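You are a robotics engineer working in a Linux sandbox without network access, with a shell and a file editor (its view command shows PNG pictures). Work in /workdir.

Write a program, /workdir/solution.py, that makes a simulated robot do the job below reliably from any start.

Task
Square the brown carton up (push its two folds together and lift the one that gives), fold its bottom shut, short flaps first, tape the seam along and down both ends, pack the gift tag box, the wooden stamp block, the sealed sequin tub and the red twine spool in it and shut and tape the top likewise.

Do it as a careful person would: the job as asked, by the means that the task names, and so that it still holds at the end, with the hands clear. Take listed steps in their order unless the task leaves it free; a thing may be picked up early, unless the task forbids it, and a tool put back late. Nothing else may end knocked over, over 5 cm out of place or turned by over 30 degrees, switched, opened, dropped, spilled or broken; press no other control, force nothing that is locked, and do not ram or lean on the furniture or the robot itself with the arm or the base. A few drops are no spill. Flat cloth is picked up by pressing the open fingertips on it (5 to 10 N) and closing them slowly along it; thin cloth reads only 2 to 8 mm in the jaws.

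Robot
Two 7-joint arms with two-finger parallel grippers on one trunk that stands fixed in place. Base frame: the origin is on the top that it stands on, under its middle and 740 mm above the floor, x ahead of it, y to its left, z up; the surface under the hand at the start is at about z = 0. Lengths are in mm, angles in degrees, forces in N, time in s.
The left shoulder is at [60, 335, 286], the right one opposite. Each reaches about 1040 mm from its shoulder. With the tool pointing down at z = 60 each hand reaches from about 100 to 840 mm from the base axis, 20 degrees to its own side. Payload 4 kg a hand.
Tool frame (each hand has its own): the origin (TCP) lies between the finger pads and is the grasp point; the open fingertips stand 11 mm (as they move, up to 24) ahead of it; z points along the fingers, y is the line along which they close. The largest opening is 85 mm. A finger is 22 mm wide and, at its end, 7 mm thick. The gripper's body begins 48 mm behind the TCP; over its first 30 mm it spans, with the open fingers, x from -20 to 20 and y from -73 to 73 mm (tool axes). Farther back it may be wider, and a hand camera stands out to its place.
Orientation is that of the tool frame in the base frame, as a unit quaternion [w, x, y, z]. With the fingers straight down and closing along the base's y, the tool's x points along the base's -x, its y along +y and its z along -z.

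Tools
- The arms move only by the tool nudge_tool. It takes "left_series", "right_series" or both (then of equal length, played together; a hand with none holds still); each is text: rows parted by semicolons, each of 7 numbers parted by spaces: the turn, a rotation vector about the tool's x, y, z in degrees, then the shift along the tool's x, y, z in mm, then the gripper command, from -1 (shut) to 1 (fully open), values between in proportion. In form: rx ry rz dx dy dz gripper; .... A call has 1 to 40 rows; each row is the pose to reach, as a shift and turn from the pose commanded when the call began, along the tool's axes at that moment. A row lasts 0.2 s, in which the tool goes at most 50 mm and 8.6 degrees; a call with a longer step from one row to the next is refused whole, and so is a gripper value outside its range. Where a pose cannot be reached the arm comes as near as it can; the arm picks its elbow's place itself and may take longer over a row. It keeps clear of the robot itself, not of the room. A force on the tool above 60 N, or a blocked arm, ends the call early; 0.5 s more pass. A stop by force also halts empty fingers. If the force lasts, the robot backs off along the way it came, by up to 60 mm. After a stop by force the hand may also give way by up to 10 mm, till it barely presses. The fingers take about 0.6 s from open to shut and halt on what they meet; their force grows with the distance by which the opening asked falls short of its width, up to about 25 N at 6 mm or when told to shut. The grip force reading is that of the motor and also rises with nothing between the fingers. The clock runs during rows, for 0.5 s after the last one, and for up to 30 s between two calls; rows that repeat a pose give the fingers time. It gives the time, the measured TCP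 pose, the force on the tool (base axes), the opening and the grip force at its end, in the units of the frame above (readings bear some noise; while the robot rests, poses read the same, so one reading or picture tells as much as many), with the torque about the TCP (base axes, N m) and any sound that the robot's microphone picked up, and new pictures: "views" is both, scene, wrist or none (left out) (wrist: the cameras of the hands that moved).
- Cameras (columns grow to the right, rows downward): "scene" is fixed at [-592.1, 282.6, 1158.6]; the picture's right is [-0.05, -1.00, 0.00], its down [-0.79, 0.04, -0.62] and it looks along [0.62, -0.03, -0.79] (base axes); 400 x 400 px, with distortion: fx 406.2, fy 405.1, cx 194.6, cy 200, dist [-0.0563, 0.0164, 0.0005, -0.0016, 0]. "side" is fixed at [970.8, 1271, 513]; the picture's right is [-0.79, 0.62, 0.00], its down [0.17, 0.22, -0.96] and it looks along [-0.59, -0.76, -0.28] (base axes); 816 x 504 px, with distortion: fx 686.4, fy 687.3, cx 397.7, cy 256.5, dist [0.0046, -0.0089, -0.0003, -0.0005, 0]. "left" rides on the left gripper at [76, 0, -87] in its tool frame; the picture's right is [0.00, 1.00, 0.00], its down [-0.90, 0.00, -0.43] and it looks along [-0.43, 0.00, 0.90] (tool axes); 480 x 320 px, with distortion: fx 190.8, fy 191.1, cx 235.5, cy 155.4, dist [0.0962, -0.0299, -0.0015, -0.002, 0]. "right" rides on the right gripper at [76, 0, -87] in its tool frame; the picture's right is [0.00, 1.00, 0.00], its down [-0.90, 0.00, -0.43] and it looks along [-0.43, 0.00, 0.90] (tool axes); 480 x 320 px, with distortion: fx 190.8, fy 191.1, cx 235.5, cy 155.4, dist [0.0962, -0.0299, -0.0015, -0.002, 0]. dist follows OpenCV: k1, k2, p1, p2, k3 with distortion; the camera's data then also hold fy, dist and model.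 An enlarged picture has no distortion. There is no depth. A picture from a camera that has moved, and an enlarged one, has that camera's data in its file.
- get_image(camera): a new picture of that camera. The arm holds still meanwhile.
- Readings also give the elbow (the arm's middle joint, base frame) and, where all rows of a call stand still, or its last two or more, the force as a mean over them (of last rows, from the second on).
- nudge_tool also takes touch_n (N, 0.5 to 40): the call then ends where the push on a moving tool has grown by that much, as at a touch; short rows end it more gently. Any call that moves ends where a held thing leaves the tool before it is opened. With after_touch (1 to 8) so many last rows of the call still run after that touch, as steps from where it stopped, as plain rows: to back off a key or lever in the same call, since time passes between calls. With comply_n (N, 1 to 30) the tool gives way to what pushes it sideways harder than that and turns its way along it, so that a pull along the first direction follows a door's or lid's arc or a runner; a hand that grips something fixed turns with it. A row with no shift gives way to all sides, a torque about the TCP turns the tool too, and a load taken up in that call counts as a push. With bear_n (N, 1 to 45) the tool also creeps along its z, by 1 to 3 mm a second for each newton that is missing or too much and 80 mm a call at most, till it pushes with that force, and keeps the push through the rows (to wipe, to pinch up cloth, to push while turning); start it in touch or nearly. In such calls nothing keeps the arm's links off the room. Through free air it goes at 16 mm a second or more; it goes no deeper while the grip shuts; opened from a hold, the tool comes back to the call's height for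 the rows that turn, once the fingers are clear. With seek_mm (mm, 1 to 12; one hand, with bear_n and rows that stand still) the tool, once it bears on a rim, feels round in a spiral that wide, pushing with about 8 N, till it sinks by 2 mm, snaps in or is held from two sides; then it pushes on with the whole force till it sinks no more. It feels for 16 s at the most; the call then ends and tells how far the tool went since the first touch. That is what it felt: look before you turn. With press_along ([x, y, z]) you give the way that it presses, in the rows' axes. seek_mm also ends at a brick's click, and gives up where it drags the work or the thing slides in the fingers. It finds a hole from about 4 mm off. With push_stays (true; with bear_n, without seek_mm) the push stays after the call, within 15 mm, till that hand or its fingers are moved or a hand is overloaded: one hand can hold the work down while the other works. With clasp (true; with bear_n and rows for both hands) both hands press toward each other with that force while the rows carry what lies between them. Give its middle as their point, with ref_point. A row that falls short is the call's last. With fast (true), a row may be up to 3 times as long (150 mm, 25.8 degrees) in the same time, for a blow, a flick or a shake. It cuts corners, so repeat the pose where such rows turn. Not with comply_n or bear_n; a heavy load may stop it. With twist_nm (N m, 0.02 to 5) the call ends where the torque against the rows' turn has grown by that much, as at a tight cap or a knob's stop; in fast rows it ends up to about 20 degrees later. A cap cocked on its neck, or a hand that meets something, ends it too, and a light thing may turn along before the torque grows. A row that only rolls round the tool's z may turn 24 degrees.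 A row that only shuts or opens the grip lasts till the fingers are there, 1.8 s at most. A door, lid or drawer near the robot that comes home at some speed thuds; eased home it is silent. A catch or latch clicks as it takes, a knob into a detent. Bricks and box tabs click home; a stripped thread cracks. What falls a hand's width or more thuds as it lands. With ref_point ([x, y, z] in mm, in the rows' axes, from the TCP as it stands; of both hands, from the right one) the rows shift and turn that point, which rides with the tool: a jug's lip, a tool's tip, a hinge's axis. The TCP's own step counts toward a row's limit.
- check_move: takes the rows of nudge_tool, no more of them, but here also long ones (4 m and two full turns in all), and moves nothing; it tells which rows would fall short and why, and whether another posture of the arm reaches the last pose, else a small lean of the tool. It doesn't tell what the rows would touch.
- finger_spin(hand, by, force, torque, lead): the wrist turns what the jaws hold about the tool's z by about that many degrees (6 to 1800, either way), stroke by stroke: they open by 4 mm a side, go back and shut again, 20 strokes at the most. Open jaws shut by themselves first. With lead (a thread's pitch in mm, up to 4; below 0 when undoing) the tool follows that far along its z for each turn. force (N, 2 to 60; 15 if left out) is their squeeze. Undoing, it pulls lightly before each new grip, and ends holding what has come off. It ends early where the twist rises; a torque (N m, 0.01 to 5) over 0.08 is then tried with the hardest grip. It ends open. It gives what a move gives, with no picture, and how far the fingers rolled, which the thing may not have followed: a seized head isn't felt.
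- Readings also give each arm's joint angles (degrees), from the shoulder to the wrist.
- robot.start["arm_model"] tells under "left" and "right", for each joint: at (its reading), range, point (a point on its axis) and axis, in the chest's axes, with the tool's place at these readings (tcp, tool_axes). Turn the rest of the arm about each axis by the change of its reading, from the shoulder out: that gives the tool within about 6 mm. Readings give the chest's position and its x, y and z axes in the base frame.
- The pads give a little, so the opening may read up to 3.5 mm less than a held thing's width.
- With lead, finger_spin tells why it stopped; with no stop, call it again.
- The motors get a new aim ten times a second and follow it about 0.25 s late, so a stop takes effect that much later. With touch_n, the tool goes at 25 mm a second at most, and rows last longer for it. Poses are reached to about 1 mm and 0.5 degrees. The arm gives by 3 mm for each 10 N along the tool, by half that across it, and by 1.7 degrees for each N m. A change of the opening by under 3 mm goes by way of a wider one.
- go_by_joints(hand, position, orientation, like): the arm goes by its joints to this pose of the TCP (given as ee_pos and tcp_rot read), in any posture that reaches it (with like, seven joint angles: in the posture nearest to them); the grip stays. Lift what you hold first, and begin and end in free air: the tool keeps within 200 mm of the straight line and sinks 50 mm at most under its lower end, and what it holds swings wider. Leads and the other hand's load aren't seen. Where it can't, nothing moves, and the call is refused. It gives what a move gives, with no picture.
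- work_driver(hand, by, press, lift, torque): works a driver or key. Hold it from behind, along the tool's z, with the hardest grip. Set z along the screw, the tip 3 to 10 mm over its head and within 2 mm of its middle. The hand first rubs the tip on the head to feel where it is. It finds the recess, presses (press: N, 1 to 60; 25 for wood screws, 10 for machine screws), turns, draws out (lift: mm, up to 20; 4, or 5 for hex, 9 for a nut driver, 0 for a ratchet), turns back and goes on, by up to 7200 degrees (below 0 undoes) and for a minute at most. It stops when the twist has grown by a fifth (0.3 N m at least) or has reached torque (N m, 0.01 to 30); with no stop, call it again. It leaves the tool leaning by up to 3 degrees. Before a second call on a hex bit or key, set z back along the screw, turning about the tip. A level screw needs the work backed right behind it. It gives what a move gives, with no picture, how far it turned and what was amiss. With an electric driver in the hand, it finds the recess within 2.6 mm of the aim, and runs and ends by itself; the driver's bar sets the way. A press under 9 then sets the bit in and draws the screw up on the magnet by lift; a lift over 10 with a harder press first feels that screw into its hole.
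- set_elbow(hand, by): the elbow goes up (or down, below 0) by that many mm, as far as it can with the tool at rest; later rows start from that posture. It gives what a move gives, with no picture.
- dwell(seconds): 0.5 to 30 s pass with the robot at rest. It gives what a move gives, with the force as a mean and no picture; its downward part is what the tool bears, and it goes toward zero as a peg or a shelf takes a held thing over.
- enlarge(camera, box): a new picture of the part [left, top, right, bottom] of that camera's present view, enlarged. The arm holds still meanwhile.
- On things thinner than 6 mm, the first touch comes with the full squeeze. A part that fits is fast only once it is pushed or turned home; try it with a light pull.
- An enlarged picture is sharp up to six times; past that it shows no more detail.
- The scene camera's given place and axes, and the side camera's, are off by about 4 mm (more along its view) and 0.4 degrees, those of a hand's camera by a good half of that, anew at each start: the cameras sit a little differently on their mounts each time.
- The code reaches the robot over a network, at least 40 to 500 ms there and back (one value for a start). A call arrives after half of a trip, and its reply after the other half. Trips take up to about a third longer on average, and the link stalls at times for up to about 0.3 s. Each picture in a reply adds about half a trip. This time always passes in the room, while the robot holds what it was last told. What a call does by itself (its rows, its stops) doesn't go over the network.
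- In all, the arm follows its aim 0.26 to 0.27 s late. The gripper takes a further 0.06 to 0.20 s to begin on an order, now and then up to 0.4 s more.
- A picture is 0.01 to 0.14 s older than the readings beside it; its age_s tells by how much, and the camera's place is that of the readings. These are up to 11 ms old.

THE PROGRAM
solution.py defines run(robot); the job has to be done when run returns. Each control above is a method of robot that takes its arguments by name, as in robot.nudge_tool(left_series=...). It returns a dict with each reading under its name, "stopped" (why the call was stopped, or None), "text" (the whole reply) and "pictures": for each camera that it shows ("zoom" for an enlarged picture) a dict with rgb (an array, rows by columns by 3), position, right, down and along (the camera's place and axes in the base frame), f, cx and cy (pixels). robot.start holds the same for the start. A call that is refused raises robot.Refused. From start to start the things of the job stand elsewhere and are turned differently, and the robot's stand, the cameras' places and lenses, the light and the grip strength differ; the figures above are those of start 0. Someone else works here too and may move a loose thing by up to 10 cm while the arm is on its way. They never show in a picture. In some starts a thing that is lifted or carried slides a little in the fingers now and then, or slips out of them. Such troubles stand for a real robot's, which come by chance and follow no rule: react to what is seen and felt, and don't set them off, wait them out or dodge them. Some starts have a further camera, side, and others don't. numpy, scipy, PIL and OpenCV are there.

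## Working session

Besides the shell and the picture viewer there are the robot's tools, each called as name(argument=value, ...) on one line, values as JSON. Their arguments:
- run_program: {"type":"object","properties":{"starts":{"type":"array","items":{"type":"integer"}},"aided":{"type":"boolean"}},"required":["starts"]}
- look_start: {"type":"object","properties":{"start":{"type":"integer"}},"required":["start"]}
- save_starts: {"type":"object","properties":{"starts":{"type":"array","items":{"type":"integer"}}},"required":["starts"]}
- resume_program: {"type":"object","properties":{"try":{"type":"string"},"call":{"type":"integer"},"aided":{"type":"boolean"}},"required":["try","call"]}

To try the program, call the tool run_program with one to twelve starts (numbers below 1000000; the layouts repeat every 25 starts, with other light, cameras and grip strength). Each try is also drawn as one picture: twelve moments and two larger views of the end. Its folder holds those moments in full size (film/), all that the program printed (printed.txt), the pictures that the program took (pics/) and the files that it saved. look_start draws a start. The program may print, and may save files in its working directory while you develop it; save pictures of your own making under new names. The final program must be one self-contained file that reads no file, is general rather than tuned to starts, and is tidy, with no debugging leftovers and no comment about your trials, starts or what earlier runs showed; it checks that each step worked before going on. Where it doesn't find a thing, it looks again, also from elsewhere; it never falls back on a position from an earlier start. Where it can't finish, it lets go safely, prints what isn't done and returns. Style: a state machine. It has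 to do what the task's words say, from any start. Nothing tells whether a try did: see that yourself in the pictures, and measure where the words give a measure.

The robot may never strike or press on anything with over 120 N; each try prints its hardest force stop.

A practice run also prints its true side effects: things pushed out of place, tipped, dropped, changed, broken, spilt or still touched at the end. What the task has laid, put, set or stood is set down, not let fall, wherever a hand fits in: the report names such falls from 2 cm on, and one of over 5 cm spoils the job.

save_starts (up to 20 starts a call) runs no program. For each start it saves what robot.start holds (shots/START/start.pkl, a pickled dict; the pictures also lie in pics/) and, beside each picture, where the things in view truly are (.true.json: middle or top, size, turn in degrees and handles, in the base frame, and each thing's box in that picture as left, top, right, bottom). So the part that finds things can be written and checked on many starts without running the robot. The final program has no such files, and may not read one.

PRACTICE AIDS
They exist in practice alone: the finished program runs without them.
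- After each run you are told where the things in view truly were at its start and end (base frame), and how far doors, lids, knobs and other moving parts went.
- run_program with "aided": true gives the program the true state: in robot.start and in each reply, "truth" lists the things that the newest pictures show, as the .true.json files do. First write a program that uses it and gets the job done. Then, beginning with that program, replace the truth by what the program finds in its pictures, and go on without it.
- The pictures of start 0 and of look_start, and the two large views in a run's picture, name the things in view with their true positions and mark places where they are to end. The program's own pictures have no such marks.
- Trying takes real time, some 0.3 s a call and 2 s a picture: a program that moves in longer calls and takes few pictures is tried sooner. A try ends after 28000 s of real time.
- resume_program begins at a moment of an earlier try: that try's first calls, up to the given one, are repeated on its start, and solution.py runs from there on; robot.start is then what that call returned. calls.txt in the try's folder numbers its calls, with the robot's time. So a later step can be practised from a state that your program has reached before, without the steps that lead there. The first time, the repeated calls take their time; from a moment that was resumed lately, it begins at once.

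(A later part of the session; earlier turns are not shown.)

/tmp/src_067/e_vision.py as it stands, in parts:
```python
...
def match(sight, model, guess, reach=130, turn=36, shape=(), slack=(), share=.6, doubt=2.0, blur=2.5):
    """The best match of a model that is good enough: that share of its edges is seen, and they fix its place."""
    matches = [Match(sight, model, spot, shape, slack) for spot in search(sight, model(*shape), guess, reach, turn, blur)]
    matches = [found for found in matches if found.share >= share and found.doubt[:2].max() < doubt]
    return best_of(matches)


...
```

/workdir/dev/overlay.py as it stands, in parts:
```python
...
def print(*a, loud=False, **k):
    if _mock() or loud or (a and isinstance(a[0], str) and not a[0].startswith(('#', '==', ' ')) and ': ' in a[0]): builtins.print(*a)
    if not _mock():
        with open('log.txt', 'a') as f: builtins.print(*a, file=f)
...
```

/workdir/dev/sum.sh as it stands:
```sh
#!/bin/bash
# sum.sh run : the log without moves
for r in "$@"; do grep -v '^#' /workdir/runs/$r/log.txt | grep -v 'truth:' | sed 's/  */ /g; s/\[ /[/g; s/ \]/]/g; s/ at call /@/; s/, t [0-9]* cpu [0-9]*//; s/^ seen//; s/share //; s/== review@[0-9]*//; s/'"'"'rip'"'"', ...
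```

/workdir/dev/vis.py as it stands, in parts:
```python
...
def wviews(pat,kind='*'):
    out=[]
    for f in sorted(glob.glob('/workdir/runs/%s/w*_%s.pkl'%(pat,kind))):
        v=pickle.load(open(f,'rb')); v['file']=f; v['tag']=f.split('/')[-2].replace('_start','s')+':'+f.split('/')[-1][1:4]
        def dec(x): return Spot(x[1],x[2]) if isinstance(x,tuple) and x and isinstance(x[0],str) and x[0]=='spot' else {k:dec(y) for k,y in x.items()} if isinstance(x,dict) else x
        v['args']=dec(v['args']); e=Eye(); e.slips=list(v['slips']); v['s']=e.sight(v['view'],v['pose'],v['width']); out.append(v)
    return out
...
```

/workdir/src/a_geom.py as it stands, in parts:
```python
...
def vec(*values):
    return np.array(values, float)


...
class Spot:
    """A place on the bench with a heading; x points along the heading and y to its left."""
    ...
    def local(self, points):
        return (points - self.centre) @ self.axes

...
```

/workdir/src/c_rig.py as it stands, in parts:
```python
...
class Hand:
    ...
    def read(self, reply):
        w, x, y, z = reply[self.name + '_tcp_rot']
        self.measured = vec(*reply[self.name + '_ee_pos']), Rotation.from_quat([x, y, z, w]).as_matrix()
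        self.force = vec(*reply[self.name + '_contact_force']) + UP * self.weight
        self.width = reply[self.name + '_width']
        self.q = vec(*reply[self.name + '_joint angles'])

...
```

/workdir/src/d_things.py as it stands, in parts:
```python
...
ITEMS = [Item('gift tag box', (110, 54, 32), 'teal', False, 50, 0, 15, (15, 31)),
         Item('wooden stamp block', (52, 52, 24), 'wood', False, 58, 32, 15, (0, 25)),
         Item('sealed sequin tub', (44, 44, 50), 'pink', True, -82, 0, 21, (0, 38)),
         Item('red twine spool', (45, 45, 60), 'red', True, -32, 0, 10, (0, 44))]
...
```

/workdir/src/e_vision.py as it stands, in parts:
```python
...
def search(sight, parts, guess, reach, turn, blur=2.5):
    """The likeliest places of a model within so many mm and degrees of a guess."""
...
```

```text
truly, at the end (base frame, mm): brown carton middle [282.0, 146.0, 52.0], turned -140.0 degrees; gift tag box middle [271.0, 237.0, 23.0], turned -141.0 degrees; brown carton inside top [233.0, 205.0, 8.0], turned -140.0 degrees; wooden stamp block middle [279.0, 243.0, 51.0], turned 130.0 degrees; sealed sequin tub middle [165.0, 144.0, 32.0], turned -110.0 degrees; red twine spool middle [200.0, 185.0, 51.0], turned 37.0 degrees; brown carton left top flap middle [288.0, 249.0, 99.0], turned to 90.0 degrees (shut 90.0, open 0.0); brown carton left wall middle [316.0, 275.0, 52.0], turned to 87.4 degrees (shut 90.0, open 0.0); order tray middle [378.0, 409.0, 5.0], turned -141.0 degrees; brown carton back top flap middle [203.0, 230.0, 103.0], turned to 90.0 degrees (shut 90.0, open 0.0); brown carton front top flap middle [258.0, 176.0, 103.0], turned to 90.3 degrees (shut 90.0, open 0.0); brown carton left bottom flap middle [288.0, 249.0, 5.0], turned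 to 89.7 degrees (shut 90.0, open 0.0); brown carton back wall middle [178.0, 260.0, 52.0], turned to 92.6 degrees (shut 90.0, open 0.0); brown carton back bottom flap middle [203.0, 230.0, 2.0], turned to 90.0 degrees (shut 90.0, open 0.0); carton leaflet middle [282.0, -37.0, 133.0], turned -135.0 degrees; brown carton front bottom flap middle [258.0, 176.0, 2.0], turned to 90.0 degrees (shut 90.0, open 0.0)
truly, parts that move: brown carton back top flap turns from 90 (shut) to 0 (open) degrees: 0 at the start, -3.3 to 90.3 on the way, 90 at the end; brown carton left top flap turns from 90 (shut) to 0 (open) degrees: 0 at the start, 0 to 111.7 on the way, 90 at the end; brown carton front top flap turns from 90 (shut) to 0 (open) degrees: 0 at the start, -3.3 to 90.4 on the way, 90.3 at the end; brown carton left wall turns from 90 (shut) to 0 (open) degrees: 2 at the start, 2 to 135.1 on the way, 87.4 at the end; brown carton left bottom flap turns from 90 (shut) to 0 (open) degrees: 0 at the start, 0 to 132.8 on the way, 89.7 at the end; brown carton back wall turns from 90 (shut) to 0 (open) degrees: 178 at the start, 45 to 178 on the way, 92.6 at the end; brown carton front bottom flap turns from 90 (shut) to 0 (open) degrees: 0 at the start, 0 to 90.1 on the way, 90 at the end; brown carton back bottom flap turns from 90 (shut) to 0 (open) degrees: 0 at the start, 0 to 90.4 on the way, 90 at the end
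splay_long: the fingertips miss the edge of the flap
fold_long: stopped in row 9 (left hand): the force on the tool passed its limit at 62 N (the readings are from after the stop)
tape: the tape does not take
== over at call 736, t 1742 finish MB 462 cpu 275

start 130: the program ran to its end; ended at 1875 s after 763 calls; force stops 0; side effects: none; picture: runs/080_start130/film.png
truly, at the start (base frame, mm): brown carton middle [88.0, 186.0, 2.0], turned -140.0 degrees; gift tag box middle [466.0, 504.0, 20.0], turned -71.0 degrees; brown carton inside top [59.0, 220.0, 79.0], turned -140.0 degrees; wooden stamp block middle [291.0, 501.0, 16.0], turned -78.0 degrees; sealed sequin tub middle [321.0, 413.0, 29.0], turned -74.0 degrees; red twine spool middle [387.0, 471.0, 34.0], turned 106.0 degrees; carton leaflet middle [293.0, -11.0, 133.0], turned -128.0 degrees; order tray middle [380.0, 480.0, 5.0], turned -74.0 degrees
truly, at the end (base frame, mm): brown carton middle [267.0, 134.0, 52.0], turned -139.0 degrees; gift tag box middle [251.0, 220.0, 23.0], turned 42.0 degrees; brown carton inside top [216.0, 191.0, 8.0], turned -139.0 degrees; wooden stamp block middle [259.0, 226.0, 51.0], turned -138.0 degrees; sealed sequin tub middle [153.0, 133.0, 32.0], turned -48.0 degrees; red twine spool middle [192.0, 169.0, 37.0], turned 131.0 degrees; carton leaflet middle [300.0, -19.0, 133.0], turned -135.0 degrees; order tray middle [377.0, 473.0, 5.0], turned -74.0 degrees; brown carton left top flap middle [270.0, 237.0, 99.0], turned to 90.0 degrees (shut 90.0, open 0.0); brown carton left wall middle [298.0, 263.0, 52.0], turned to 87.6 degrees (shut 90.0, open 0.0); brown carton front top flap middle [242.0, 162.0, 103.0], turned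 to 90.3 degrees (shut 90.0, open 0.0); brown carton right top flap middle [158.0, 142.0, 99.0], turned to 90.0 degrees (shut 90.0, open 0.0); brown carton back top flap middle [186.0, 216.0, 103.0], turned to 90.1 degrees (shut 90.0, open 0.0); brown carton left bottom flap middle [270.0, 237.0, 5.0], turned to 89.7 degrees (shut 90.0, open 0.0); brown carton right wall middle [130.0, 115.0, 52.0], turned to 87.6 degrees (shut 90.0, open 0.0); brown carton back wall middle [161.0, 245.0, 52.0], turned to 92.4 degrees (shut 90.0, open 0.0)
truly, parts that move: brown carton left top flap turns from 90 (shut) to 0 (open) degrees: 0 at the start, 0 to 113.9 on the way, 90 at the end; brown carton left wall turns from 90 (shut) to 0 (open) degrees: 2 at the start, 2 to 135.1 on the way, 87.6 at the end; brown carton front top flap turns from 90 (shut) to 0 (open) degrees: 0 at the start, 0 to 90.3 on the way, 90.3 at the end; brown carton left bottom flap turns from 90 (shut) to 0 (open) degrees: 0 at the start, 0 to 134.5 on the way, 89.7 at the end; brown carton back top flap turns from 90 (shut) to 0 (open) degrees: 0 at the start, -3.6 to 90.3 on the way, 90.1 at the end; brown carton back wall turns from 90 (shut) to 0 (open) degrees: 178 at the start, 45 to 178 on the way, 92.4 at the end; brown carton front bottom flap turns from 90 (shut) to 0 (open) degrees: 0 at the start, 0 to 90.3 on the way, 90 at the end; brown carton back bottom flap turns from 90 (shut) to 0 (open) degrees: 0 at the start, 0 to 90.4 on the way, 90 at the end
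put_gun_down: the load slipped out of the fingers
bring_gun: no free way for the left arm
take_gun: the load slipped out of the fingers
put_gun_down: a pose is out of reach
== over at call 763, t 1875 finish MB 324 cpu 484

start 131: the program ran to its end; ended at 1467 s after 614 calls; force stops 0; side effects: none; picture: runs/080_start131/film.png
truly, at the start (base frame, mm): gift tag box middle [340.0, 172.0, 20.0], turned -140.0 degrees; brown carton inside top [121.0, -122.0, 79.0], turned -100.0 degrees; wooden stamp block middle [274.0, 335.0, 16.0], turned -147.0 degrees; sealed sequin tub middle [203.0, 275.0, 29.0], turned -143.0 degrees; red twine spool middle [281.0, 234.0, 34.0], turned 37.0 degrees; carton leaflet middle [461.0, -212.0, 133.0], turned -97.0 degrees; order tray middle [286.0, 244.0, 5.0], turned -143.0 degrees; brown carton left top flap middle [255.0, -111.0, 8.0], turned to 0.0 degrees (shut 90.0, open 0.0); brown carton front top flap middle [252.0, -146.0, 2.0], turned to 0.0 degrees (shut 90.0, open 0.0); brown carton left wall middle [171.0, -96.0, 8.0], turned to 2.0 degrees (shut 90.0, open 0.0); brown carton back top flap middle [226.0, -293.0, 11.0], turned to 0.0 degrees (shut 90.0, open 0.0); brown carton right top flap middle [215.0, -327.0, 4.0], turned to -0.0 degrees (shut 90.0, open 0.0)
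truly, at the end (base frame, mm): brown carton middle [242.0, -79.0, 52.0], turned -139.0 degrees; gift tag box middle [227.0, 11.0, 23.0], turned -138.0 degrees; brown carton inside top [191.0, -21.0, 8.0], turned -139.0 degrees; wooden stamp block middle [231.0, 12.0, 51.0], turned -138.0 degrees; sealed sequin tub middle [129.0, -81.0, 32.0], turned 161.0 degrees; red twine spool middle [169.0, -44.0, 36.0], turned -20.0 degrees; brown carton front top flap middle [217.0, -50.0, 103.0], turned to 90.3 degrees (shut 90.0, open 0.0); brown carton back top flap middle [161.0, 3.0, 103.0], turned to 90.2 degrees (shut 90.0, open 0.0); order tray middle [279.0, 236.0, 5.0], turned -143.0 degrees; brown carton left top flap middle [245.0, 24.0, 99.0], turned to 90.0 degrees (shut 90.0, open 0.0); brown carton right top flap middle [133.0, -71.0, 99.0], turned to 90.0 degrees (shut 90.0, open 0.0); brown carton left wall middle [273.0, 51.0, 52.0], turned to 87.4 degrees (shut 90.0, open 0.0); brown carton back wall middle [136.0, 32.0, 52.0], turned to 92.6 degrees (shut 90.0, open 0.0); brown carton right wall middle [105.0, -97.0, 52.0], turned to 87.4 degrees (shut 90.0, open 0.0); brown carton left bottom flap middle [245.0, 24.0, 5.0], turned to 89.7 degrees (shut 90.0, open 0.0); brown carton front bottom flap middle [217.0, -50.0, 2.0], turned to 90.0 degrees (shut 90.0, open 0.0)
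truly, parts that move: brown carton left top flap turns from 90 (shut) to 0 (open) degrees: 0 at the start, 0 to 113.7 on the way, 90 at the end; brown carton front top flap turns from 90 (shut) to 0 (open) degrees: 0 at the start, 0 to 90.3 on the way, 90.3 at the end; brown carton left wall turns from 90 (shut) to 0 (open) degrees: 2 at the start, 2 to 135.1 on the way, 87.4 at the end; brown carton back top flap turns from 90 (shut) to 0 (open) degrees: 0 at the start, -1.2 to 90.3 on the way, 90.2 at the end; brown carton right top flap turns from 90 (shut) to 0 (open) degrees: -0 at the start, -0 to 110.6 on the way, 90 at the end; brown carton left bottom flap turns from 90 (shut) to 0 (open) degrees: 0 at the start, 0 to 129.6 on the way, 89.7 at the end; brown carton front bottom flap turns from 90 (shut) to 0 (open) degrees: 0 at the start, 0 to 90.3 on the way, 90 at the end; brown carton back wall turns from 90 (shut) to 0 (open) degrees: 178 at the start, 45 to 178 on the way, 92.6 at the end
== over at call 614, t 1468 finish MB 309 cpu 271

start 132: the program ran to its end; ended at 1295 s after 483 calls; force stops 0; side effects: none; picture: runs/080_start132/film.png
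truly, at the start (base frame, mm): brown carton middle [78.0, 163.0, 2.0], turned -135.0 degrees; gift tag box middle [242.0, 450.0, 20.0], turned 120.0 degrees; brown carton inside top [46.0, 194.0, 79.0], turned -135.0 degrees; wooden stamp block middle [413.0, 488.0, 16.0], turned 113.0 degrees; sealed sequin tub middle [366.0, 569.0, 29.0], turned 117.0 degrees; red twine spool middle [313.0, 498.0, 34.0], turned -63.0 degrees; carton leaflet middle [290.0, -49.0, 133.0], turned -135.0 degrees; order tray middle [322.0, 491.0, 5.0], turned 117.0 degrees
truly, at the end (base frame, mm): brown carton middle [271.0, 106.0, 52.0], turned -138.0 degrees; gift tag box middle [255.0, 195.0, 23.0], turned -139.0 degrees; brown carton inside top [220.0, 163.0, 8.0], turned -138.0 degrees; wooden stamp block middle [259.0, 199.0, 51.0], turned 131.0 degrees; sealed sequin tub middle [153.0, 104.0, 32.0], turned 133.0 degrees; red twine spool middle [195.0, 143.0, 36.0], turned -48.0 degrees; order tray middle [326.0, 487.0, 5.0], turned 117.0 degrees; brown carton left top flap middle [274.0, 209.0, 99.0], turned to 90.0 degrees (shut 90.0, open 0.0); brown carton left wall middle [301.0, 236.0, 52.0], turned to 87.7 degrees (shut 90.0, open 0.0); brown carton back top flap middle [190.0, 189.0, 103.0], turned to 90.1 degrees (shut 90.0, open 0.0); brown carton back wall middle [165.0, 217.0, 52.0], turned to 92.3 degrees (shut 90.0, open 0.0); brown carton left bottom flap middle [274.0, 209.0, 5.0], turned to 89.7 degrees (shut 90.0, open 0.0); brown carton front top flap middle [245.0, 135.0, 103.0], turned to 90.3 degrees (shut 90.0, open 0.0); carton leaflet middle [290.0, -49.0, 133.0], turned -135.0 degrees
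truly, parts that move: brown carton left top flap turns from 90 (shut) to 0 (open) degrees: 0 at the start, 0 to 111.4 on the way, 90 at the end; brown carton front top flap turns from 90 (shut) to 0 (open) degrees: 0 at the start, -0.1 to 90.3 on the way, 90.3 at the end; brown carton left wall turns from 90 (shut) to 0 (open) degrees: 2 at the start, 2 to 135.1 on the way, 87.7 at the end; brown carton left bottom flap turns from 90 (shut) to 0 (open) degrees: 0 at the start, 0 to 129.5 on the way, 89.7 at the end; brown carton back top flap turns from 90 (shut) to 0 (open) degrees: 0 at the start, -4.2 to 90.3 on the way, 90.1 at the end; brown carton back wall turns from 90 (shut) to 0 (open) degrees: 178 at the start, 45 to 178 on the way, 92.3 at the end; brown carton front bottom flap turns from 90 (shut) to 0 (open) degrees: 0 at the start, 0 to 90.3 on the way, 90 at the end; brown carton back bottom flap turns from 90 (shut) to 0 (open) degrees: 0 at the start, 0 to 90.4 on the way, 90 at the end
== over at call 483, t 1295 finish MB 554 cpu 246

start 133: the program ran to its end; ended at 1231 s after 513 calls; force stops 0; side effects: none; picture: runs/080_start133/film.png
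truly, at the start (base frame, mm): brown carton middle [111.0, 192.0, 2.0], turned -133.0 degrees; gift tag box middle [288.0, 459.0, 20.0], turned 130.0 degrees; brown carton inside top [79.0, 223.0, 79.0], turned -133.0 degrees; wooden stamp block middle [451.0, 526.0, 16.0], turned 123.0 degrees; sealed sequin tub middle [391.0, 597.0, 29.0], turned 127.0 degrees; red twine spool middle [350.0, 518.0, 34.0], turned -53.0 degrees; order tray middle [360.0, 513.0, 5.0], turned 127.0 degrees; carton leaflet middle [321.0, 36.0, 133.0], turned -137.0 degrees
truly, at the end (base frame, mm): brown carton middle [292.0, 163.0, 52.0], turned -135.0 degrees; gift tag box middle [270.0, 250.0, 23.0], turned 46.0 degrees; brown carton inside top [238.0, 217.0, 8.0], turned -135.0 degrees; wooden stamp block middle [275.0, 256.0, 51.0], turned 135.0 degrees; sealed sequin tub middle [178.0, 156.0, 32.0], turned 128.0 degrees; red twine spool middle [213.0, 194.0, 37.0], turned -47.0 degrees; order tray middle [367.0, 507.0, 5.0], turned 127.0 degrees; carton leaflet middle [336.0, 25.0, 133.0], turned -138.0 degrees; brown carton left top flap middle [289.0, 267.0, 99.0], turned to 89.9 degrees (shut 90.0, open 0.0); brown carton left wall middle [314.0, 295.0, 52.0], turned to 87.9 degrees (shut 90.0, open 0.0); brown carton front top flap middle [265.0, 190.0, 103.0], turned to 90.3 degrees (shut 90.0, open 0.0); brown carton back top flap middle [207.0, 240.0, 103.0], turned to 90.1 degrees (shut 90.0, open 0.0); brown carton left bottom flap middle [289.0, 267.0, 5.0], turned to 89.7 degrees (shut 90.0, open 0.0); brown carton back wall middle [179.0, 267.0, 52.0], turned to 92.1 degrees (shut 90.0, open 0.0); brown carton right top flap middle [183.0, 163.0, 99.0], turned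 to 89.9 degrees (shut 90.0, open 0.0); brown carton back bottom flap middle [207.0, 240.0, 2.0], turned to 90.0 degrees (shut 90.0, open 0.0)
truly, parts that move: brown carton left top flap turns from 90 (shut) to 0 (open) degrees: 0 at the start, 0 to 113 on the way, 89.9 at the end; brown carton left wall turns from 90 (shut) to 0 (open) degrees: 2 at the start, 2 to 135.1 on the way, 87.9 at the end; brown carton front top flap turns from 90 (shut) to 0 (open) degrees: 0 at the start, 0 to 90.3 on the way, 90.3 at the end; brown carton left bottom flap turns from 90 (shut) to 0 (open) degrees: 0 at the start, 0 to 136.2 on the way, 89.7 at the end; brown carton back top flap turns from 90 (shut) to 0 (open) degrees: 0 at the start, -3.1 to 90.3 on the way, 90.1 at the end; brown carton front bottom flap turns from 90 (shut) to 0 (open) degrees: 0 at the start, 0 to 90.3 on the way, 90 at the end; brown carton back wall turns from 90 (shut) to 0 (open) degrees: 178 at the start, 45 to 178 on the way, 92.1 at the end; brown carton back bottom flap turns from 90 (shut) to 0 (open) degrees: 0 at the start, 0 to 90.4 on the way, 90 at the end
== over at call 513, t 1231 finish MB 548 cpu 239

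start 136: the program ran to its end; ended at 1126 s after 455 calls; force stops 0; side effects: order tray was pushed out of place; picture: runs/080_start136/film.png
truly, at the start (base frame, mm): brown carton middle [158.0, 187.0, 2.0], turned -120.0 degrees; gift tag box middle [540.0, 281.0, 20.0], turned -148.0 degrees; brown carton inside top [119.0, 209.0, 79.0], turned -120.0 degrees; wooden stamp block middle [498.0, 452.0, 16.0], turned -155.0 degrees; sealed sequin tub middle [419.0, 403.0, 29.0], turned -151.0 degrees; red twine spool middle [491.0, 351.0, 34.0], turned 29.0 degrees; carton leaflet middle [315.0, -55.0, 133.0], turned -134.0 degrees; order tray middle [497.0, 360.0, 5.0], turned -151.0 degrees; brown carton back top flap middle [161.0, 13.0, 11.0], turned to -0.0 degrees (shut 90.0, open 0.0)
truly, at the end (base frame, mm): brown carton middle [379.0, 218.0, 52.0], turned -139.0 degrees; gift tag box middle [364.0, 304.0, 23.0], turned -139.0 degrees; brown carton inside top [329.0, 276.0, 8.0], turned -139.0 degrees; wooden stamp block middle [368.0, 308.0, 51.0], turned -139.0 degrees; sealed sequin tub middle [265.0, 220.0, 32.0], turned -166.0 degrees; red twine spool middle [303.0, 255.0, 37.0], turned 11.0 degrees; teal tape gun middle [-70.0, 65.0, 49.0], turned 26.0 degrees; carton leaflet middle [315.0, -55.0, 133.0], turned -134.0 degrees; brown carton right top flap middle [270.0, 227.0, 100.0], turned to 88.8 degrees (shut 90.0, open 0.0); brown carton right wall middle [242.0, 201.0, 52.0], turned to 87.4 degrees (shut 90.0, open 0.0); brown carton back top flap middle [294.0, 307.0, 126.0], turned to 52.5 degrees (shut 90.0, open 0.0); brown carton back wall middle [274.0, 330.0, 52.0], turned to 92.6 degrees (shut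 90.0, open 0.0); brown carton front top flap middle [359.0, 241.0, 126.0], turned to 53.0 degrees (shut 90.0, open 0.0)
truly, parts that move: brown carton back top flap turns from 90 (shut) to 0 (open) degrees: -0 at the start, -3.2 to 90.3 on the way, 52.5 at the end; brown carton left wall turns from 90 (shut) to 0 (open) degrees: 2 at the start, 2 to 135.1 on the way, 87.4 at the end; brown carton left top flap turns from 90 (shut) to 0 (open) degrees: 0 at the start, 0 to 112.7 on the way, 88.8 at the end; brown carton front top flap turns from 90 (shut) to 0 (open) degrees: 0 at the start, -0.1 to 90.3 on the way, 53 at the end; brown carton left bottom flap turns from 90 (shut) to 0 (open) degrees: 0 at the start, 0 to 130.7 on the way, 89.7 at the end; brown carton back wall turns from 90 (shut) to 0 (open) degrees: 178 at the start, 45 to 178 on the way, 92.6 at the end; brown carton front bottom flap turns from 90 (shut) to 0 (open) degrees: 0 at the start, 0 to 90.3 on the way, 90 at the end; brown carton back bottom flap turns from 90 (shut) to 0 (open) degrees: 0 at the start, 0 to 90.3 on the way, 90 at the end
hold_seam: the load slipped out of the fingers
bring_gun: no free way for the left arm
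bring_gun: no free way for the left arm
bring_gun: no free way for the left arm
bring_gun: no free way for the left arm
bring_gun: no free way for the left arm
bring_gun: no free way for the left arm
bring_gun: no free way for the left arm
== over at call 455, t 1116 recover MB 343 cpu 269

start 142: the program ran to its end; ended at 1238 s after 523 calls; force stops 0; side effects: order tray was pushed out of place; picture: runs/080_start142/film.png
truly, at the start (base frame, mm): brown carton middle [113.0, 198.0, 2.0], turned -135.0 degrees; gift tag box middle [449.0, 581.0, 20.0], turned -22.0 degrees; brown carton inside top [82.0, 230.0, 79.0], turned -135.0 degrees; wooden stamp block middle [336.0, 446.0, 16.0], turned -29.0 degrees; sealed sequin tub middle [423.0, 412.0, 29.0], turned -25.0 degrees; red twine spool middle [422.0, 500.0, 34.0], turned 155.0 degrees; carton leaflet middle [325.0, -14.0, 133.0], turned -135.0 degrees; order tray middle [411.0, 500.0, 5.0], turned -25.0 degrees
truly, at the end (base frame, mm): brown carton middle [368.0, 236.0, 52.0], turned -135.0 degrees; gift tag box middle [349.0, 323.0, 23.0], turned 46.0 degrees; brown carton inside top [314.0, 290.0, 8.0], turned -135.0 degrees; wooden stamp block middle [357.0, 333.0, 51.0], turned -43.0 degrees; sealed sequin tub middle [245.0, 230.0, 33.0], turned -50.0 degrees; red twine spool middle [290.0, 257.0, 52.0], turned 134.0 degrees; brown carton front top flap middle [369.0, 235.0, 141.0], turned to -1.0 degrees (shut 90.0, open 0.0); brown carton back top flap middle [255.0, 340.0, 142.0], turned to -0.8 degrees (shut 90.0, open 0.0); brown carton right top flap middle [254.0, 232.0, 121.0], turned to 55.6 degrees (shut 90.0, open 0.0); brown carton left top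 flap middle [369.0, 342.0, 118.0], turned to 61.7 degrees (shut 90.0, open 0.0); brown carton back wall middle [256.0, 340.0, 53.0], turned to 92.6 degrees (shut 90.0, open 0.0); brown carton left wall middle [391.0, 367.0, 53.0], turned to 87.4 degrees (shut 90.0, open 0.0); brown carton right wall middle [233.0, 209.0, 53.0], turned to 87.4 degrees (shut 90.0, open 0.0); carton leaflet middle [325.0, -14.0, 133.0], turned -135.0 degrees; brown carton front bottom flap middle [341.0, 263.0, 2.0], turned to 89.8 degrees (shut 90.0, open 0.0); brown carton back bottom flap middle [282.0, 313.0, 2.0], turned to 89.8 degrees (shut 90.0, open 0.0)
truly, parts that move: brown carton left top flap turns from 90 (shut) to 0 (open) degrees: 0 at the start, 0 to 113.7 on the way, 61.7 at the end; brown carton front top flap turns from 90 (shut) to 0 (open) degrees: 0 at the start, -3.4 to 2.3 on the way, -1 at the end; brown carton left wall turns from 90 (shut) to 0 (open) degrees: 2 at the start, 2 to 135.1 on the way, 87.4 at the end; brown carton left bottom flap turns from 90 (shut) to 0 (open) degrees: 0 at the start, 0 to 130.4 on the way, 89.7 at the end; brown carton back top flap turns from 90 (shut) to 0 (open) degrees: 0 at the start, -4 to 2.1 on the way, -0.8 at the end; brown carton back wall turns from 90 (shut) to 0 (open) degrees: 178 at the start, 45 to 178 on the way, 92.6 at the end; brown carton front bottom flap turns from 90 (shut) to 0 (open) degrees: 0 at the start, 0 to 90.4 on the way, 89.8 at the end; brown carton back bottom flap turns from 90 (shut) to 0 (open) degrees: 0 at the start, 0 to 90.3 on the way, 89.8 at the end
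== over at call 523, t 1238 give_up MB 285 cpu 171

start 143: the program ran to its end; ended at 1126 s after 453 calls; force stops 0; side effects: none; picture: runs/080_start143/film.png
truly, at the start (base frame, mm): brown carton middle [117.0, 155.0, 2.0], turned -160.0 degrees; gift tag box middle [350.0, 473.0, 20.0], turned 152.0 degrees; brown carton inside top [102.0, 197.0, 79.0], turned -160.0 degrees; wooden stamp block middle [476.0, 596.0, 16.0], turned 145.0 degrees; sealed sequin tub middle [393.0, 639.0, 29.0], turned 149.0 degrees; red twine spool middle [385.0, 551.0, 34.0], turned -31.0 degrees; carton leaflet middle [332.0, -55.0, 133.0], turned -137.0 degrees; order tray middle [396.0, 550.0, 5.0], turned 149.0 degrees
truly, at the end (base frame, mm): brown carton middle [367.0, 204.0, 52.0], turned -138.0 degrees; gift tag box middle [350.0, 290.0, 23.0], turned -138.0 degrees; brown carton inside top [316.0, 261.0, 8.0], turned -138.0 degrees; wooden stamp block middle [358.0, 297.0, 51.0], turned 132.0 degrees; sealed sequin tub middle [252.0, 203.0, 32.0], turned 139.0 degrees; red twine spool middle [291.0, 239.0, 37.0], turned -48.0 degrees; brown carton right top flap middle [258.0, 210.0, 99.0], turned to 90.0 degrees (shut 90.0, open 0.0); brown carton back top flap middle [285.0, 285.0, 103.0], turned to 90.2 degrees (shut 90.0, open 0.0); brown carton front top flap middle [342.0, 232.0, 103.0], turned to 90.3 degrees (shut 90.0, open 0.0); brown carton left top flap middle [369.0, 307.0, 99.0], turned to 90.0 degrees (shut 90.0, open 0.0); brown carton right wall middle [230.0, 183.0, 52.0], turned to 87.4 degrees (shut 90.0, open 0.0); brown carton back wall middle [259.0, 313.0, 52.0], turned to 92.6 degrees (shut 90.0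, open 0.0); brown carton right bottom flap middle [258.0, 210.0, 5.0], turned to 89.7 degrees (shut 90.0, open 0.0); order tray middle [392.0, 544.0, 5.0], turned 150.0 degrees; brown carton back bottom flap middle [285.0, 285.0, 2.0], turned to 90.0 degrees (shut 90.0, open 0.0); brown carton left wall middle [396.0, 334.0, 52.0], turned to 87.4 degrees (shut 90.0, open 0.0)
truly, parts that move: brown carton left wall turns from 90 (shut) to 0 (open) degrees: 2 at the start, 2 to 135.1 on the way, 87.4 at the end; brown carton left top flap turns from 90 (shut) to 0 (open) degrees: 0 at the start, 0 to 113 on the way, 90 at the end; brown carton left bottom flap turns from 90 (shut) to 0 (open) degrees: 0 at the start, 0 to 131.5 on the way, 89.7 at the end; brown carton front top flap turns from 90 (shut) to 0 (open) degrees: 0 at the start, -0.9 to 90.3 on the way, 90.3 at the end; brown carton front bottom flap turns from 90 (shut) to 0 (open) degrees: 0 at the start, 0 to 90.4 on the way, 90 at the end; brown carton back wall turns from 90 (shut) to 0 (open) degrees: 178 at the start, 45 to 178 on the way, 92.6 at the end; brown carton right wall turns from 90 (shut) to 0 (open) degrees: 2 at the start, 2 to 135 on the way, 87.4 at the end; brown carton right bottom flap turns from 90 (shut) to 0 (open) degrees: -0 at the start, -0 to 137.5 on the way, 89.7 at the end
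== over at call 453, t 1126 finish MB 268 cpu 170

start 148: the program ran to its end; ended at 1077 s after 375 calls; force stops 0; side effects: order tray was pushed out of place; picture: runs/080_start148/film.png
truly, at the start (base frame, mm): brown carton middle [151.0, -161.0, 2.0], turned -84.0 degrees; gift tag box middle [289.0, 165.0, 20.0], turned 177.0 degrees; brown carton inside top [106.0, -165.0, 79.0], turned -84.0 degrees; wooden stamp block middle [352.0, 329.0, 16.0], turned 170.0 degrees; sealed sequin tub middle [259.0, 334.0, 29.0], turned 174.0 degrees; red twine spool middle [288.0, 251.0, 34.0], turned -6.0 degrees; carton leaflet middle [408.0, -210.0, 133.0], turned -78.0 degrees; order tray middle [299.0, 255.0, 5.0], turned 174.0 degrees; brown carton back top flap middle [254.0, -301.0, 11.0], turned to 0.0 degrees (shut 90.0, open 0.0); brown carton front top flap middle [239.0, -152.0, 2.0], turned to 0.0 degrees (shut 90.0, open 0.0); brown carton left top flap middle [232.0, -118.0, 8.0], turned to 0.0 degrees (shut 90.0, open 0.0); brown carton back wall middle [166.0, -310.0, 11.0], turned to 178.0 degrees (shut 90.0, open 0.0)
truly, at the end (base frame, mm): brown carton middle [374.0, 225.0, 52.0], turned -136.0 degrees; gift tag box middle [593.0, -32.0, 20.0], turned -168.0 degrees; brown carton inside top [321.0, 280.0, 8.0], turned -136.0 degrees; wooden stamp block middle [609.0, 143.0, 16.0], turned -175.0 degrees; sealed sequin tub middle [518.0, 123.0, 29.0], turned -171.0 degrees; red twine spool middle [569.0, 50.0, 34.0], turned 9.0 degrees; brown carton front top flap middle [374.0, 226.0, 141.0], turned to 1.3 degrees (shut 90.0, open 0.0); brown carton back top flap middle [263.0, 330.0, 141.0], turned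 to 0.5 degrees (shut 90.0, open 0.0); brown carton left top flap middle [398.0, 356.0, 137.0], turned to 0.2 degrees (shut 90.0, open 0.0); brown carton right top flap middle [238.0, 200.0, 137.0], turned to 0.0 degrees (shut 90.0, open 0.0); carton leaflet middle [409.0, -210.0, 133.0], turned -79.0 degrees; brown carton back wall middle [262.0, 331.0, 52.0], turned to 92.5 degrees (shut 90.0, open 0.0); brown carton left wall middle [398.0, 356.0, 52.0], turned to 87.5 degrees (shut 90.0, open 0.0); brown carton right wall middle [238.0, 200.0, 52.0], turned to 87.5 degrees (shut 90.0, open 0.0); brown carton front bottom flap middle [347.0, 252.0, 2.0], turned to 90.1 degrees (shut 90.0, open 0.0); brown carton back bottom flap middle [289.0, 303.0, 2.0], turned to 90.0 degrees (shut 90.0, open 0.0)
truly, parts that move: brown carton back top flap turns from 90 (shut) to 0 (open) degrees: 0 at the start, -1.6 to 2.5 on the way, 0.5 at the end; brown carton front top flap turns from 90 (shut) to 0 (open) degrees: 0 at the start, -0.9 to 1.4 on the way, 1.3 at the end; brown carton left top flap turns from 90 (shut) to 0 (open) degrees: 0 at the start, 0 to 0.4 on the way, 0.2 at the end; brown carton back wall turns from 90 (shut) to 0 (open) degrees: 178 at the start, 45 to 178 on the way, 92.5 at the end; brown carton left wall turns from 90 (shut) to 0 (open) degrees: 2 at the start, 2 to 135.1 on the way, 87.5 at the end; brown carton left bottom flap turns from 90 (shut) to 0 (open) degrees: 0 at the start, 0 to 127.3 on the way, 89.8 at the end; brown carton front bottom flap turns from 90 (shut) to 0 (open) degrees: 0 at the start, 0 to 90.4 on the way, 90.1 at the end; brown carton back bottom flap turns from 90 (shut) to 0 (open) degrees: 0 at the start, -1.3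 to 90.3 on the way, 90 at the end
pick: the left hand cannot get there
pick: the left hand cannot get there
pick: the left hand cannot get there
pick: the left hand cannot get there
== over at call 375, t 1077 give_up MB 341 cpu 311
```

```bash
cd /workdir; cp -r src /tmp/src_0220; for r in 080_start129 080_start142; do grep -v '^#' runs/$r/log.txt | grep -n "^set\|^width\|in hand" | tail -13 | cut -c1-100; done; echo; W=300 dev/sum.sh 080_start148 | tail -14; grep -h "^set" runs/080_*/log.txt | awk '{printf "%.0f ", $3}'
```

```text
90:width 52.1
92:    in hand [ 3.6 -0.6 13.3] 0
93:set True -0.5999999999999943
99:width 43.1
101:    in hand [ 5.6 -0.4 11.1] 0
102:set True -0.7999999999999972
108:width 44.6
110:    in hand [ 0.8 -0.3 13.9] 0
111:set True 27.299999999999997
171:    in hand [-23.8  -0.2 -24. ] [ 36.8 -17.5  48. ] planned [-20.8   0.  -21.7] [ 38.4 -17.   47
179:    in hand [-23.3   0.5 -23.1] [ 38.7 -16.9  46.9] planned [-20.8   0.  -21.7] [ 38.4 -17.   47
195:    in hand [-23.5  -0.4 -24.2] [ 37.2 -17.   46.7] planned [-20.8   0.  -21.7] [ 38.4 -17.   47
201:    in hand [-24.6   0.2 -23.7] [ 39.8 -17.5  44.9] planned [-20.8   0.  -21.7] [ 38.4 -17.   47
48:    in hand [-22.7  -0.6 -23. ] [ 40.1 -16.6  47.1] planned [-20.8   0.  -21.7] [ 38.4 -17.   47.
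73:width 52.9
75:    in hand [-10.7  -0.2  18.6] 0
76:set True 0.7000000000000028
82:width 52.0
84:    in hand [-0.1 -0.3 13.8] 0
85:set True -0.7000000000000028
91:width 43.5
93:    in hand [ 5.5  0.  14.7] 1
94:set True 1.1000000000000014
100:width 44.7
102:    in hand [ 0.9 -0.  12.7] 0
103:set True 26.700000000000003

pick@313  gift tag box [395.8 442.] yaw 12.4 1.00 n 65 err [0.7 0.5 0.4] pick: the left hand cannot get there 
recover@319  leaflet [141.2 435.8] yaw 101.2 0.86 n 242 err [1.8 0.7 0.2]   carton upright [420.4 27.4] yaw 44.5 [0.5 0.6 1.5 0.6] 0.94 n 145 err [-1.2 0.9 0.5] 
seek_item@324  lies (110, 54, 32)  gift tag box [397.1 442.1] yaw 12.7 1.00 n 46 err [-0.4 -0.1 0.7]  lies (110, 54, 32)  gift tag box [397. 442.3] yaw 12.7 1.00 n 55 err [-0.4 0.2 0.7]   carton upright [420.6 28.4] yaw 44.5 [0.4 0.6 0.8 1.2] 0.95 n 145 err [-1. -0.1 0.5] 
pick@330  gift tag box [395.6 441.8] yaw 12.4 1.00 n 65 err [1. 0.5 0.4] pick: the left hand cannot get there 
recover@336  leaflet [141.3 436.] yaw 101.2 0.86 n 244 err [1.7 0.5 0.2]   carton upright [420.4 26.8] yaw 44.6 [0.5 0.7 2. 0.2] 0.95 n 146 err [-1.3 1.5 0.6] 
seek_item@342  lies (110, 54, 32)  gift tag box [397.3 442.3] yaw 12.8 1.00 n 46 err [-0.7 -0.1 0.8]  lies (110, 54, 32)  gift tag box [396.6 441.8] yaw 12.5 1.00 n 55 err [0.2 -0.1 0.5]   carton upright [420.6 28.2] yaw 44.5 [0.5 0.5 1. 1.1] 0.94 n 144 err [-1. 0.1 0.5] 
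pick@349  gift tag box [395.6 441.9] yaw 12.4 1.00 n 65 err [0.9 0.6 0.4] pick: the left hand cannot get there 
recover@353  leaflet [141. 436.1] yaw 101.3 0.86 n 242 err [1.5 0.7 0.3]   carton upright [420.2 28.3] yaw 44.5 [0.3 0.4 0.6 1.5] 0.95 n 145 err [-1.5 -0. 0.5] 
seek_item@359  lies (110, 54, 32)  gift tag box [397.4 441.8] yaw 12.5 1.00 n 46 err [-0.5 -0.5 0.5]  lies (110, 54, 32)  gift tag box [396.6 441.9] yaw 12.2 1.00 n 55 err [0.1 -0. 0.2]   carton upright [420.8 27.7] yaw 44.5 [0.3 0.5 1.3 0.7] 0.94 n 144 err [-0.8 0.6 0.5] 
pick@366  gift tag box [395.7 441.7] yaw 12.4 1.00 n 65 err [1. 0.3 0.4] pick: the left hand cannot get there 
recover@370  leaflet [141.2 436.3] yaw 101.3 0.87 n 244 err [1.5 0.4 0.3]   carton upright [420.2 28.1] yaw 44.5 [0.4 0.6 1. 1.3] 0.93 n 145 err [-1.5 0.2 0.5] 
give_up@375 Not done: packing the gift tag box; packing the wooden stamp block; packing the sealed sequin tub; packing the red twine spool; shutting and taping its top; putting the tape gun and the tray back 
over@375, t 1077 give_up MB 341 cpu 311 

-0 -1 1 -0 -1 -0 -1 -1 -3 -1 -0 0 12 -1 -1 27 10 -0 0 -1 2 -1 0 0 0 -2 -0 1 8 -2 1 -0 -1 3 -3 -2 1 -1 1 27 24 -1 -0 -1 
```

```bash
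cd /workdir && python3 - <<'E'
import glob,re
for f in sorted(glob.glob('runs/07[01]_*/log.txt')+glob.glob('runs/080_*/log.txt')):
    L=open(f).read().split('\n'); item=None; st=None; n=0
    for i,l in enumerate(L):
        m=re.match(r'    seen (gift|wooden|sealed|red)',l)
        if m: item=m[1]
        if l.startswith('== '): st=l.split()[1]
        if st=='stow' and 'touch' in l and l.startswith('#'):
            z=float(re.search(r'\[(.*?)\]',l)[1].split()[2]); exp={'gift':39,'wooden':65,'sealed':46,'red':52}[item]
            if z-exp>5: print(f.split('/')[1],item,'%.0f'%(z-exp),l[:62],l.split('stopped')[1][:12])
E
python3 - <<'E'
exec(open('/workdir/dev/vis.py').read())
for r in sorted(glob.glob('/workdir/runs/080_*')):
    V=wviews(r.split('/')[-1],'review'); 
    V=[v for v in V if 'red twine spool' in v['args']['done'] and v['args']['stance']=='upright' and max(v['args']['flaps'])<20]
    if not V: continue
    v=V[0]; c=v['all']['brown carton inside top']; s=Spot(c['centre'],c['yaw']+180)
    print(r[-3:],[(s.local(vec(*v['all'][i.name]['centre']))).round().tolist() for i in ITEMS], 'err',s.local(v['args']['carton'].centre)[:2].round(1))
E
```

```text
080_start129 gift 12 #291 t743 n l [451.6  30.5  51.4] F [ 0.5  0.2 -0.1] w53 [-26   in row 1 (l
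080_start129 red 27 #344 t878 n l [391.2  29.1  79.3] F [0.1 0.1 1. ] w45 [ -4  23  in row 5 (l
080_start130 gift 10 #388 t965 n l [454.4  29.3  49.1] F [-0.8  0.4  0.3] w53 [-27   in row 1 (l
080_start133 gift 8 #318 t773 n l [458.4  26.1  47. ] F [ 0.1  0.1 -0.9] w53 [-28   in row 1 (l
080_start142 red 27 #310 t777 n l [393.5  31.9  78.7] F [-0.8 -0.7  1.7] w45 [-22   in row 5 (l
080_start143 gift 24 #265 t670 n l [455.9  29.5  62.7] F [0.2 0.5 1.2] w53 [-28  58  in row 5 (lTraceback (most recent call last):
  File "<stdin>", line 6, in <module>
KeyError: 'brown carton inside top'
```

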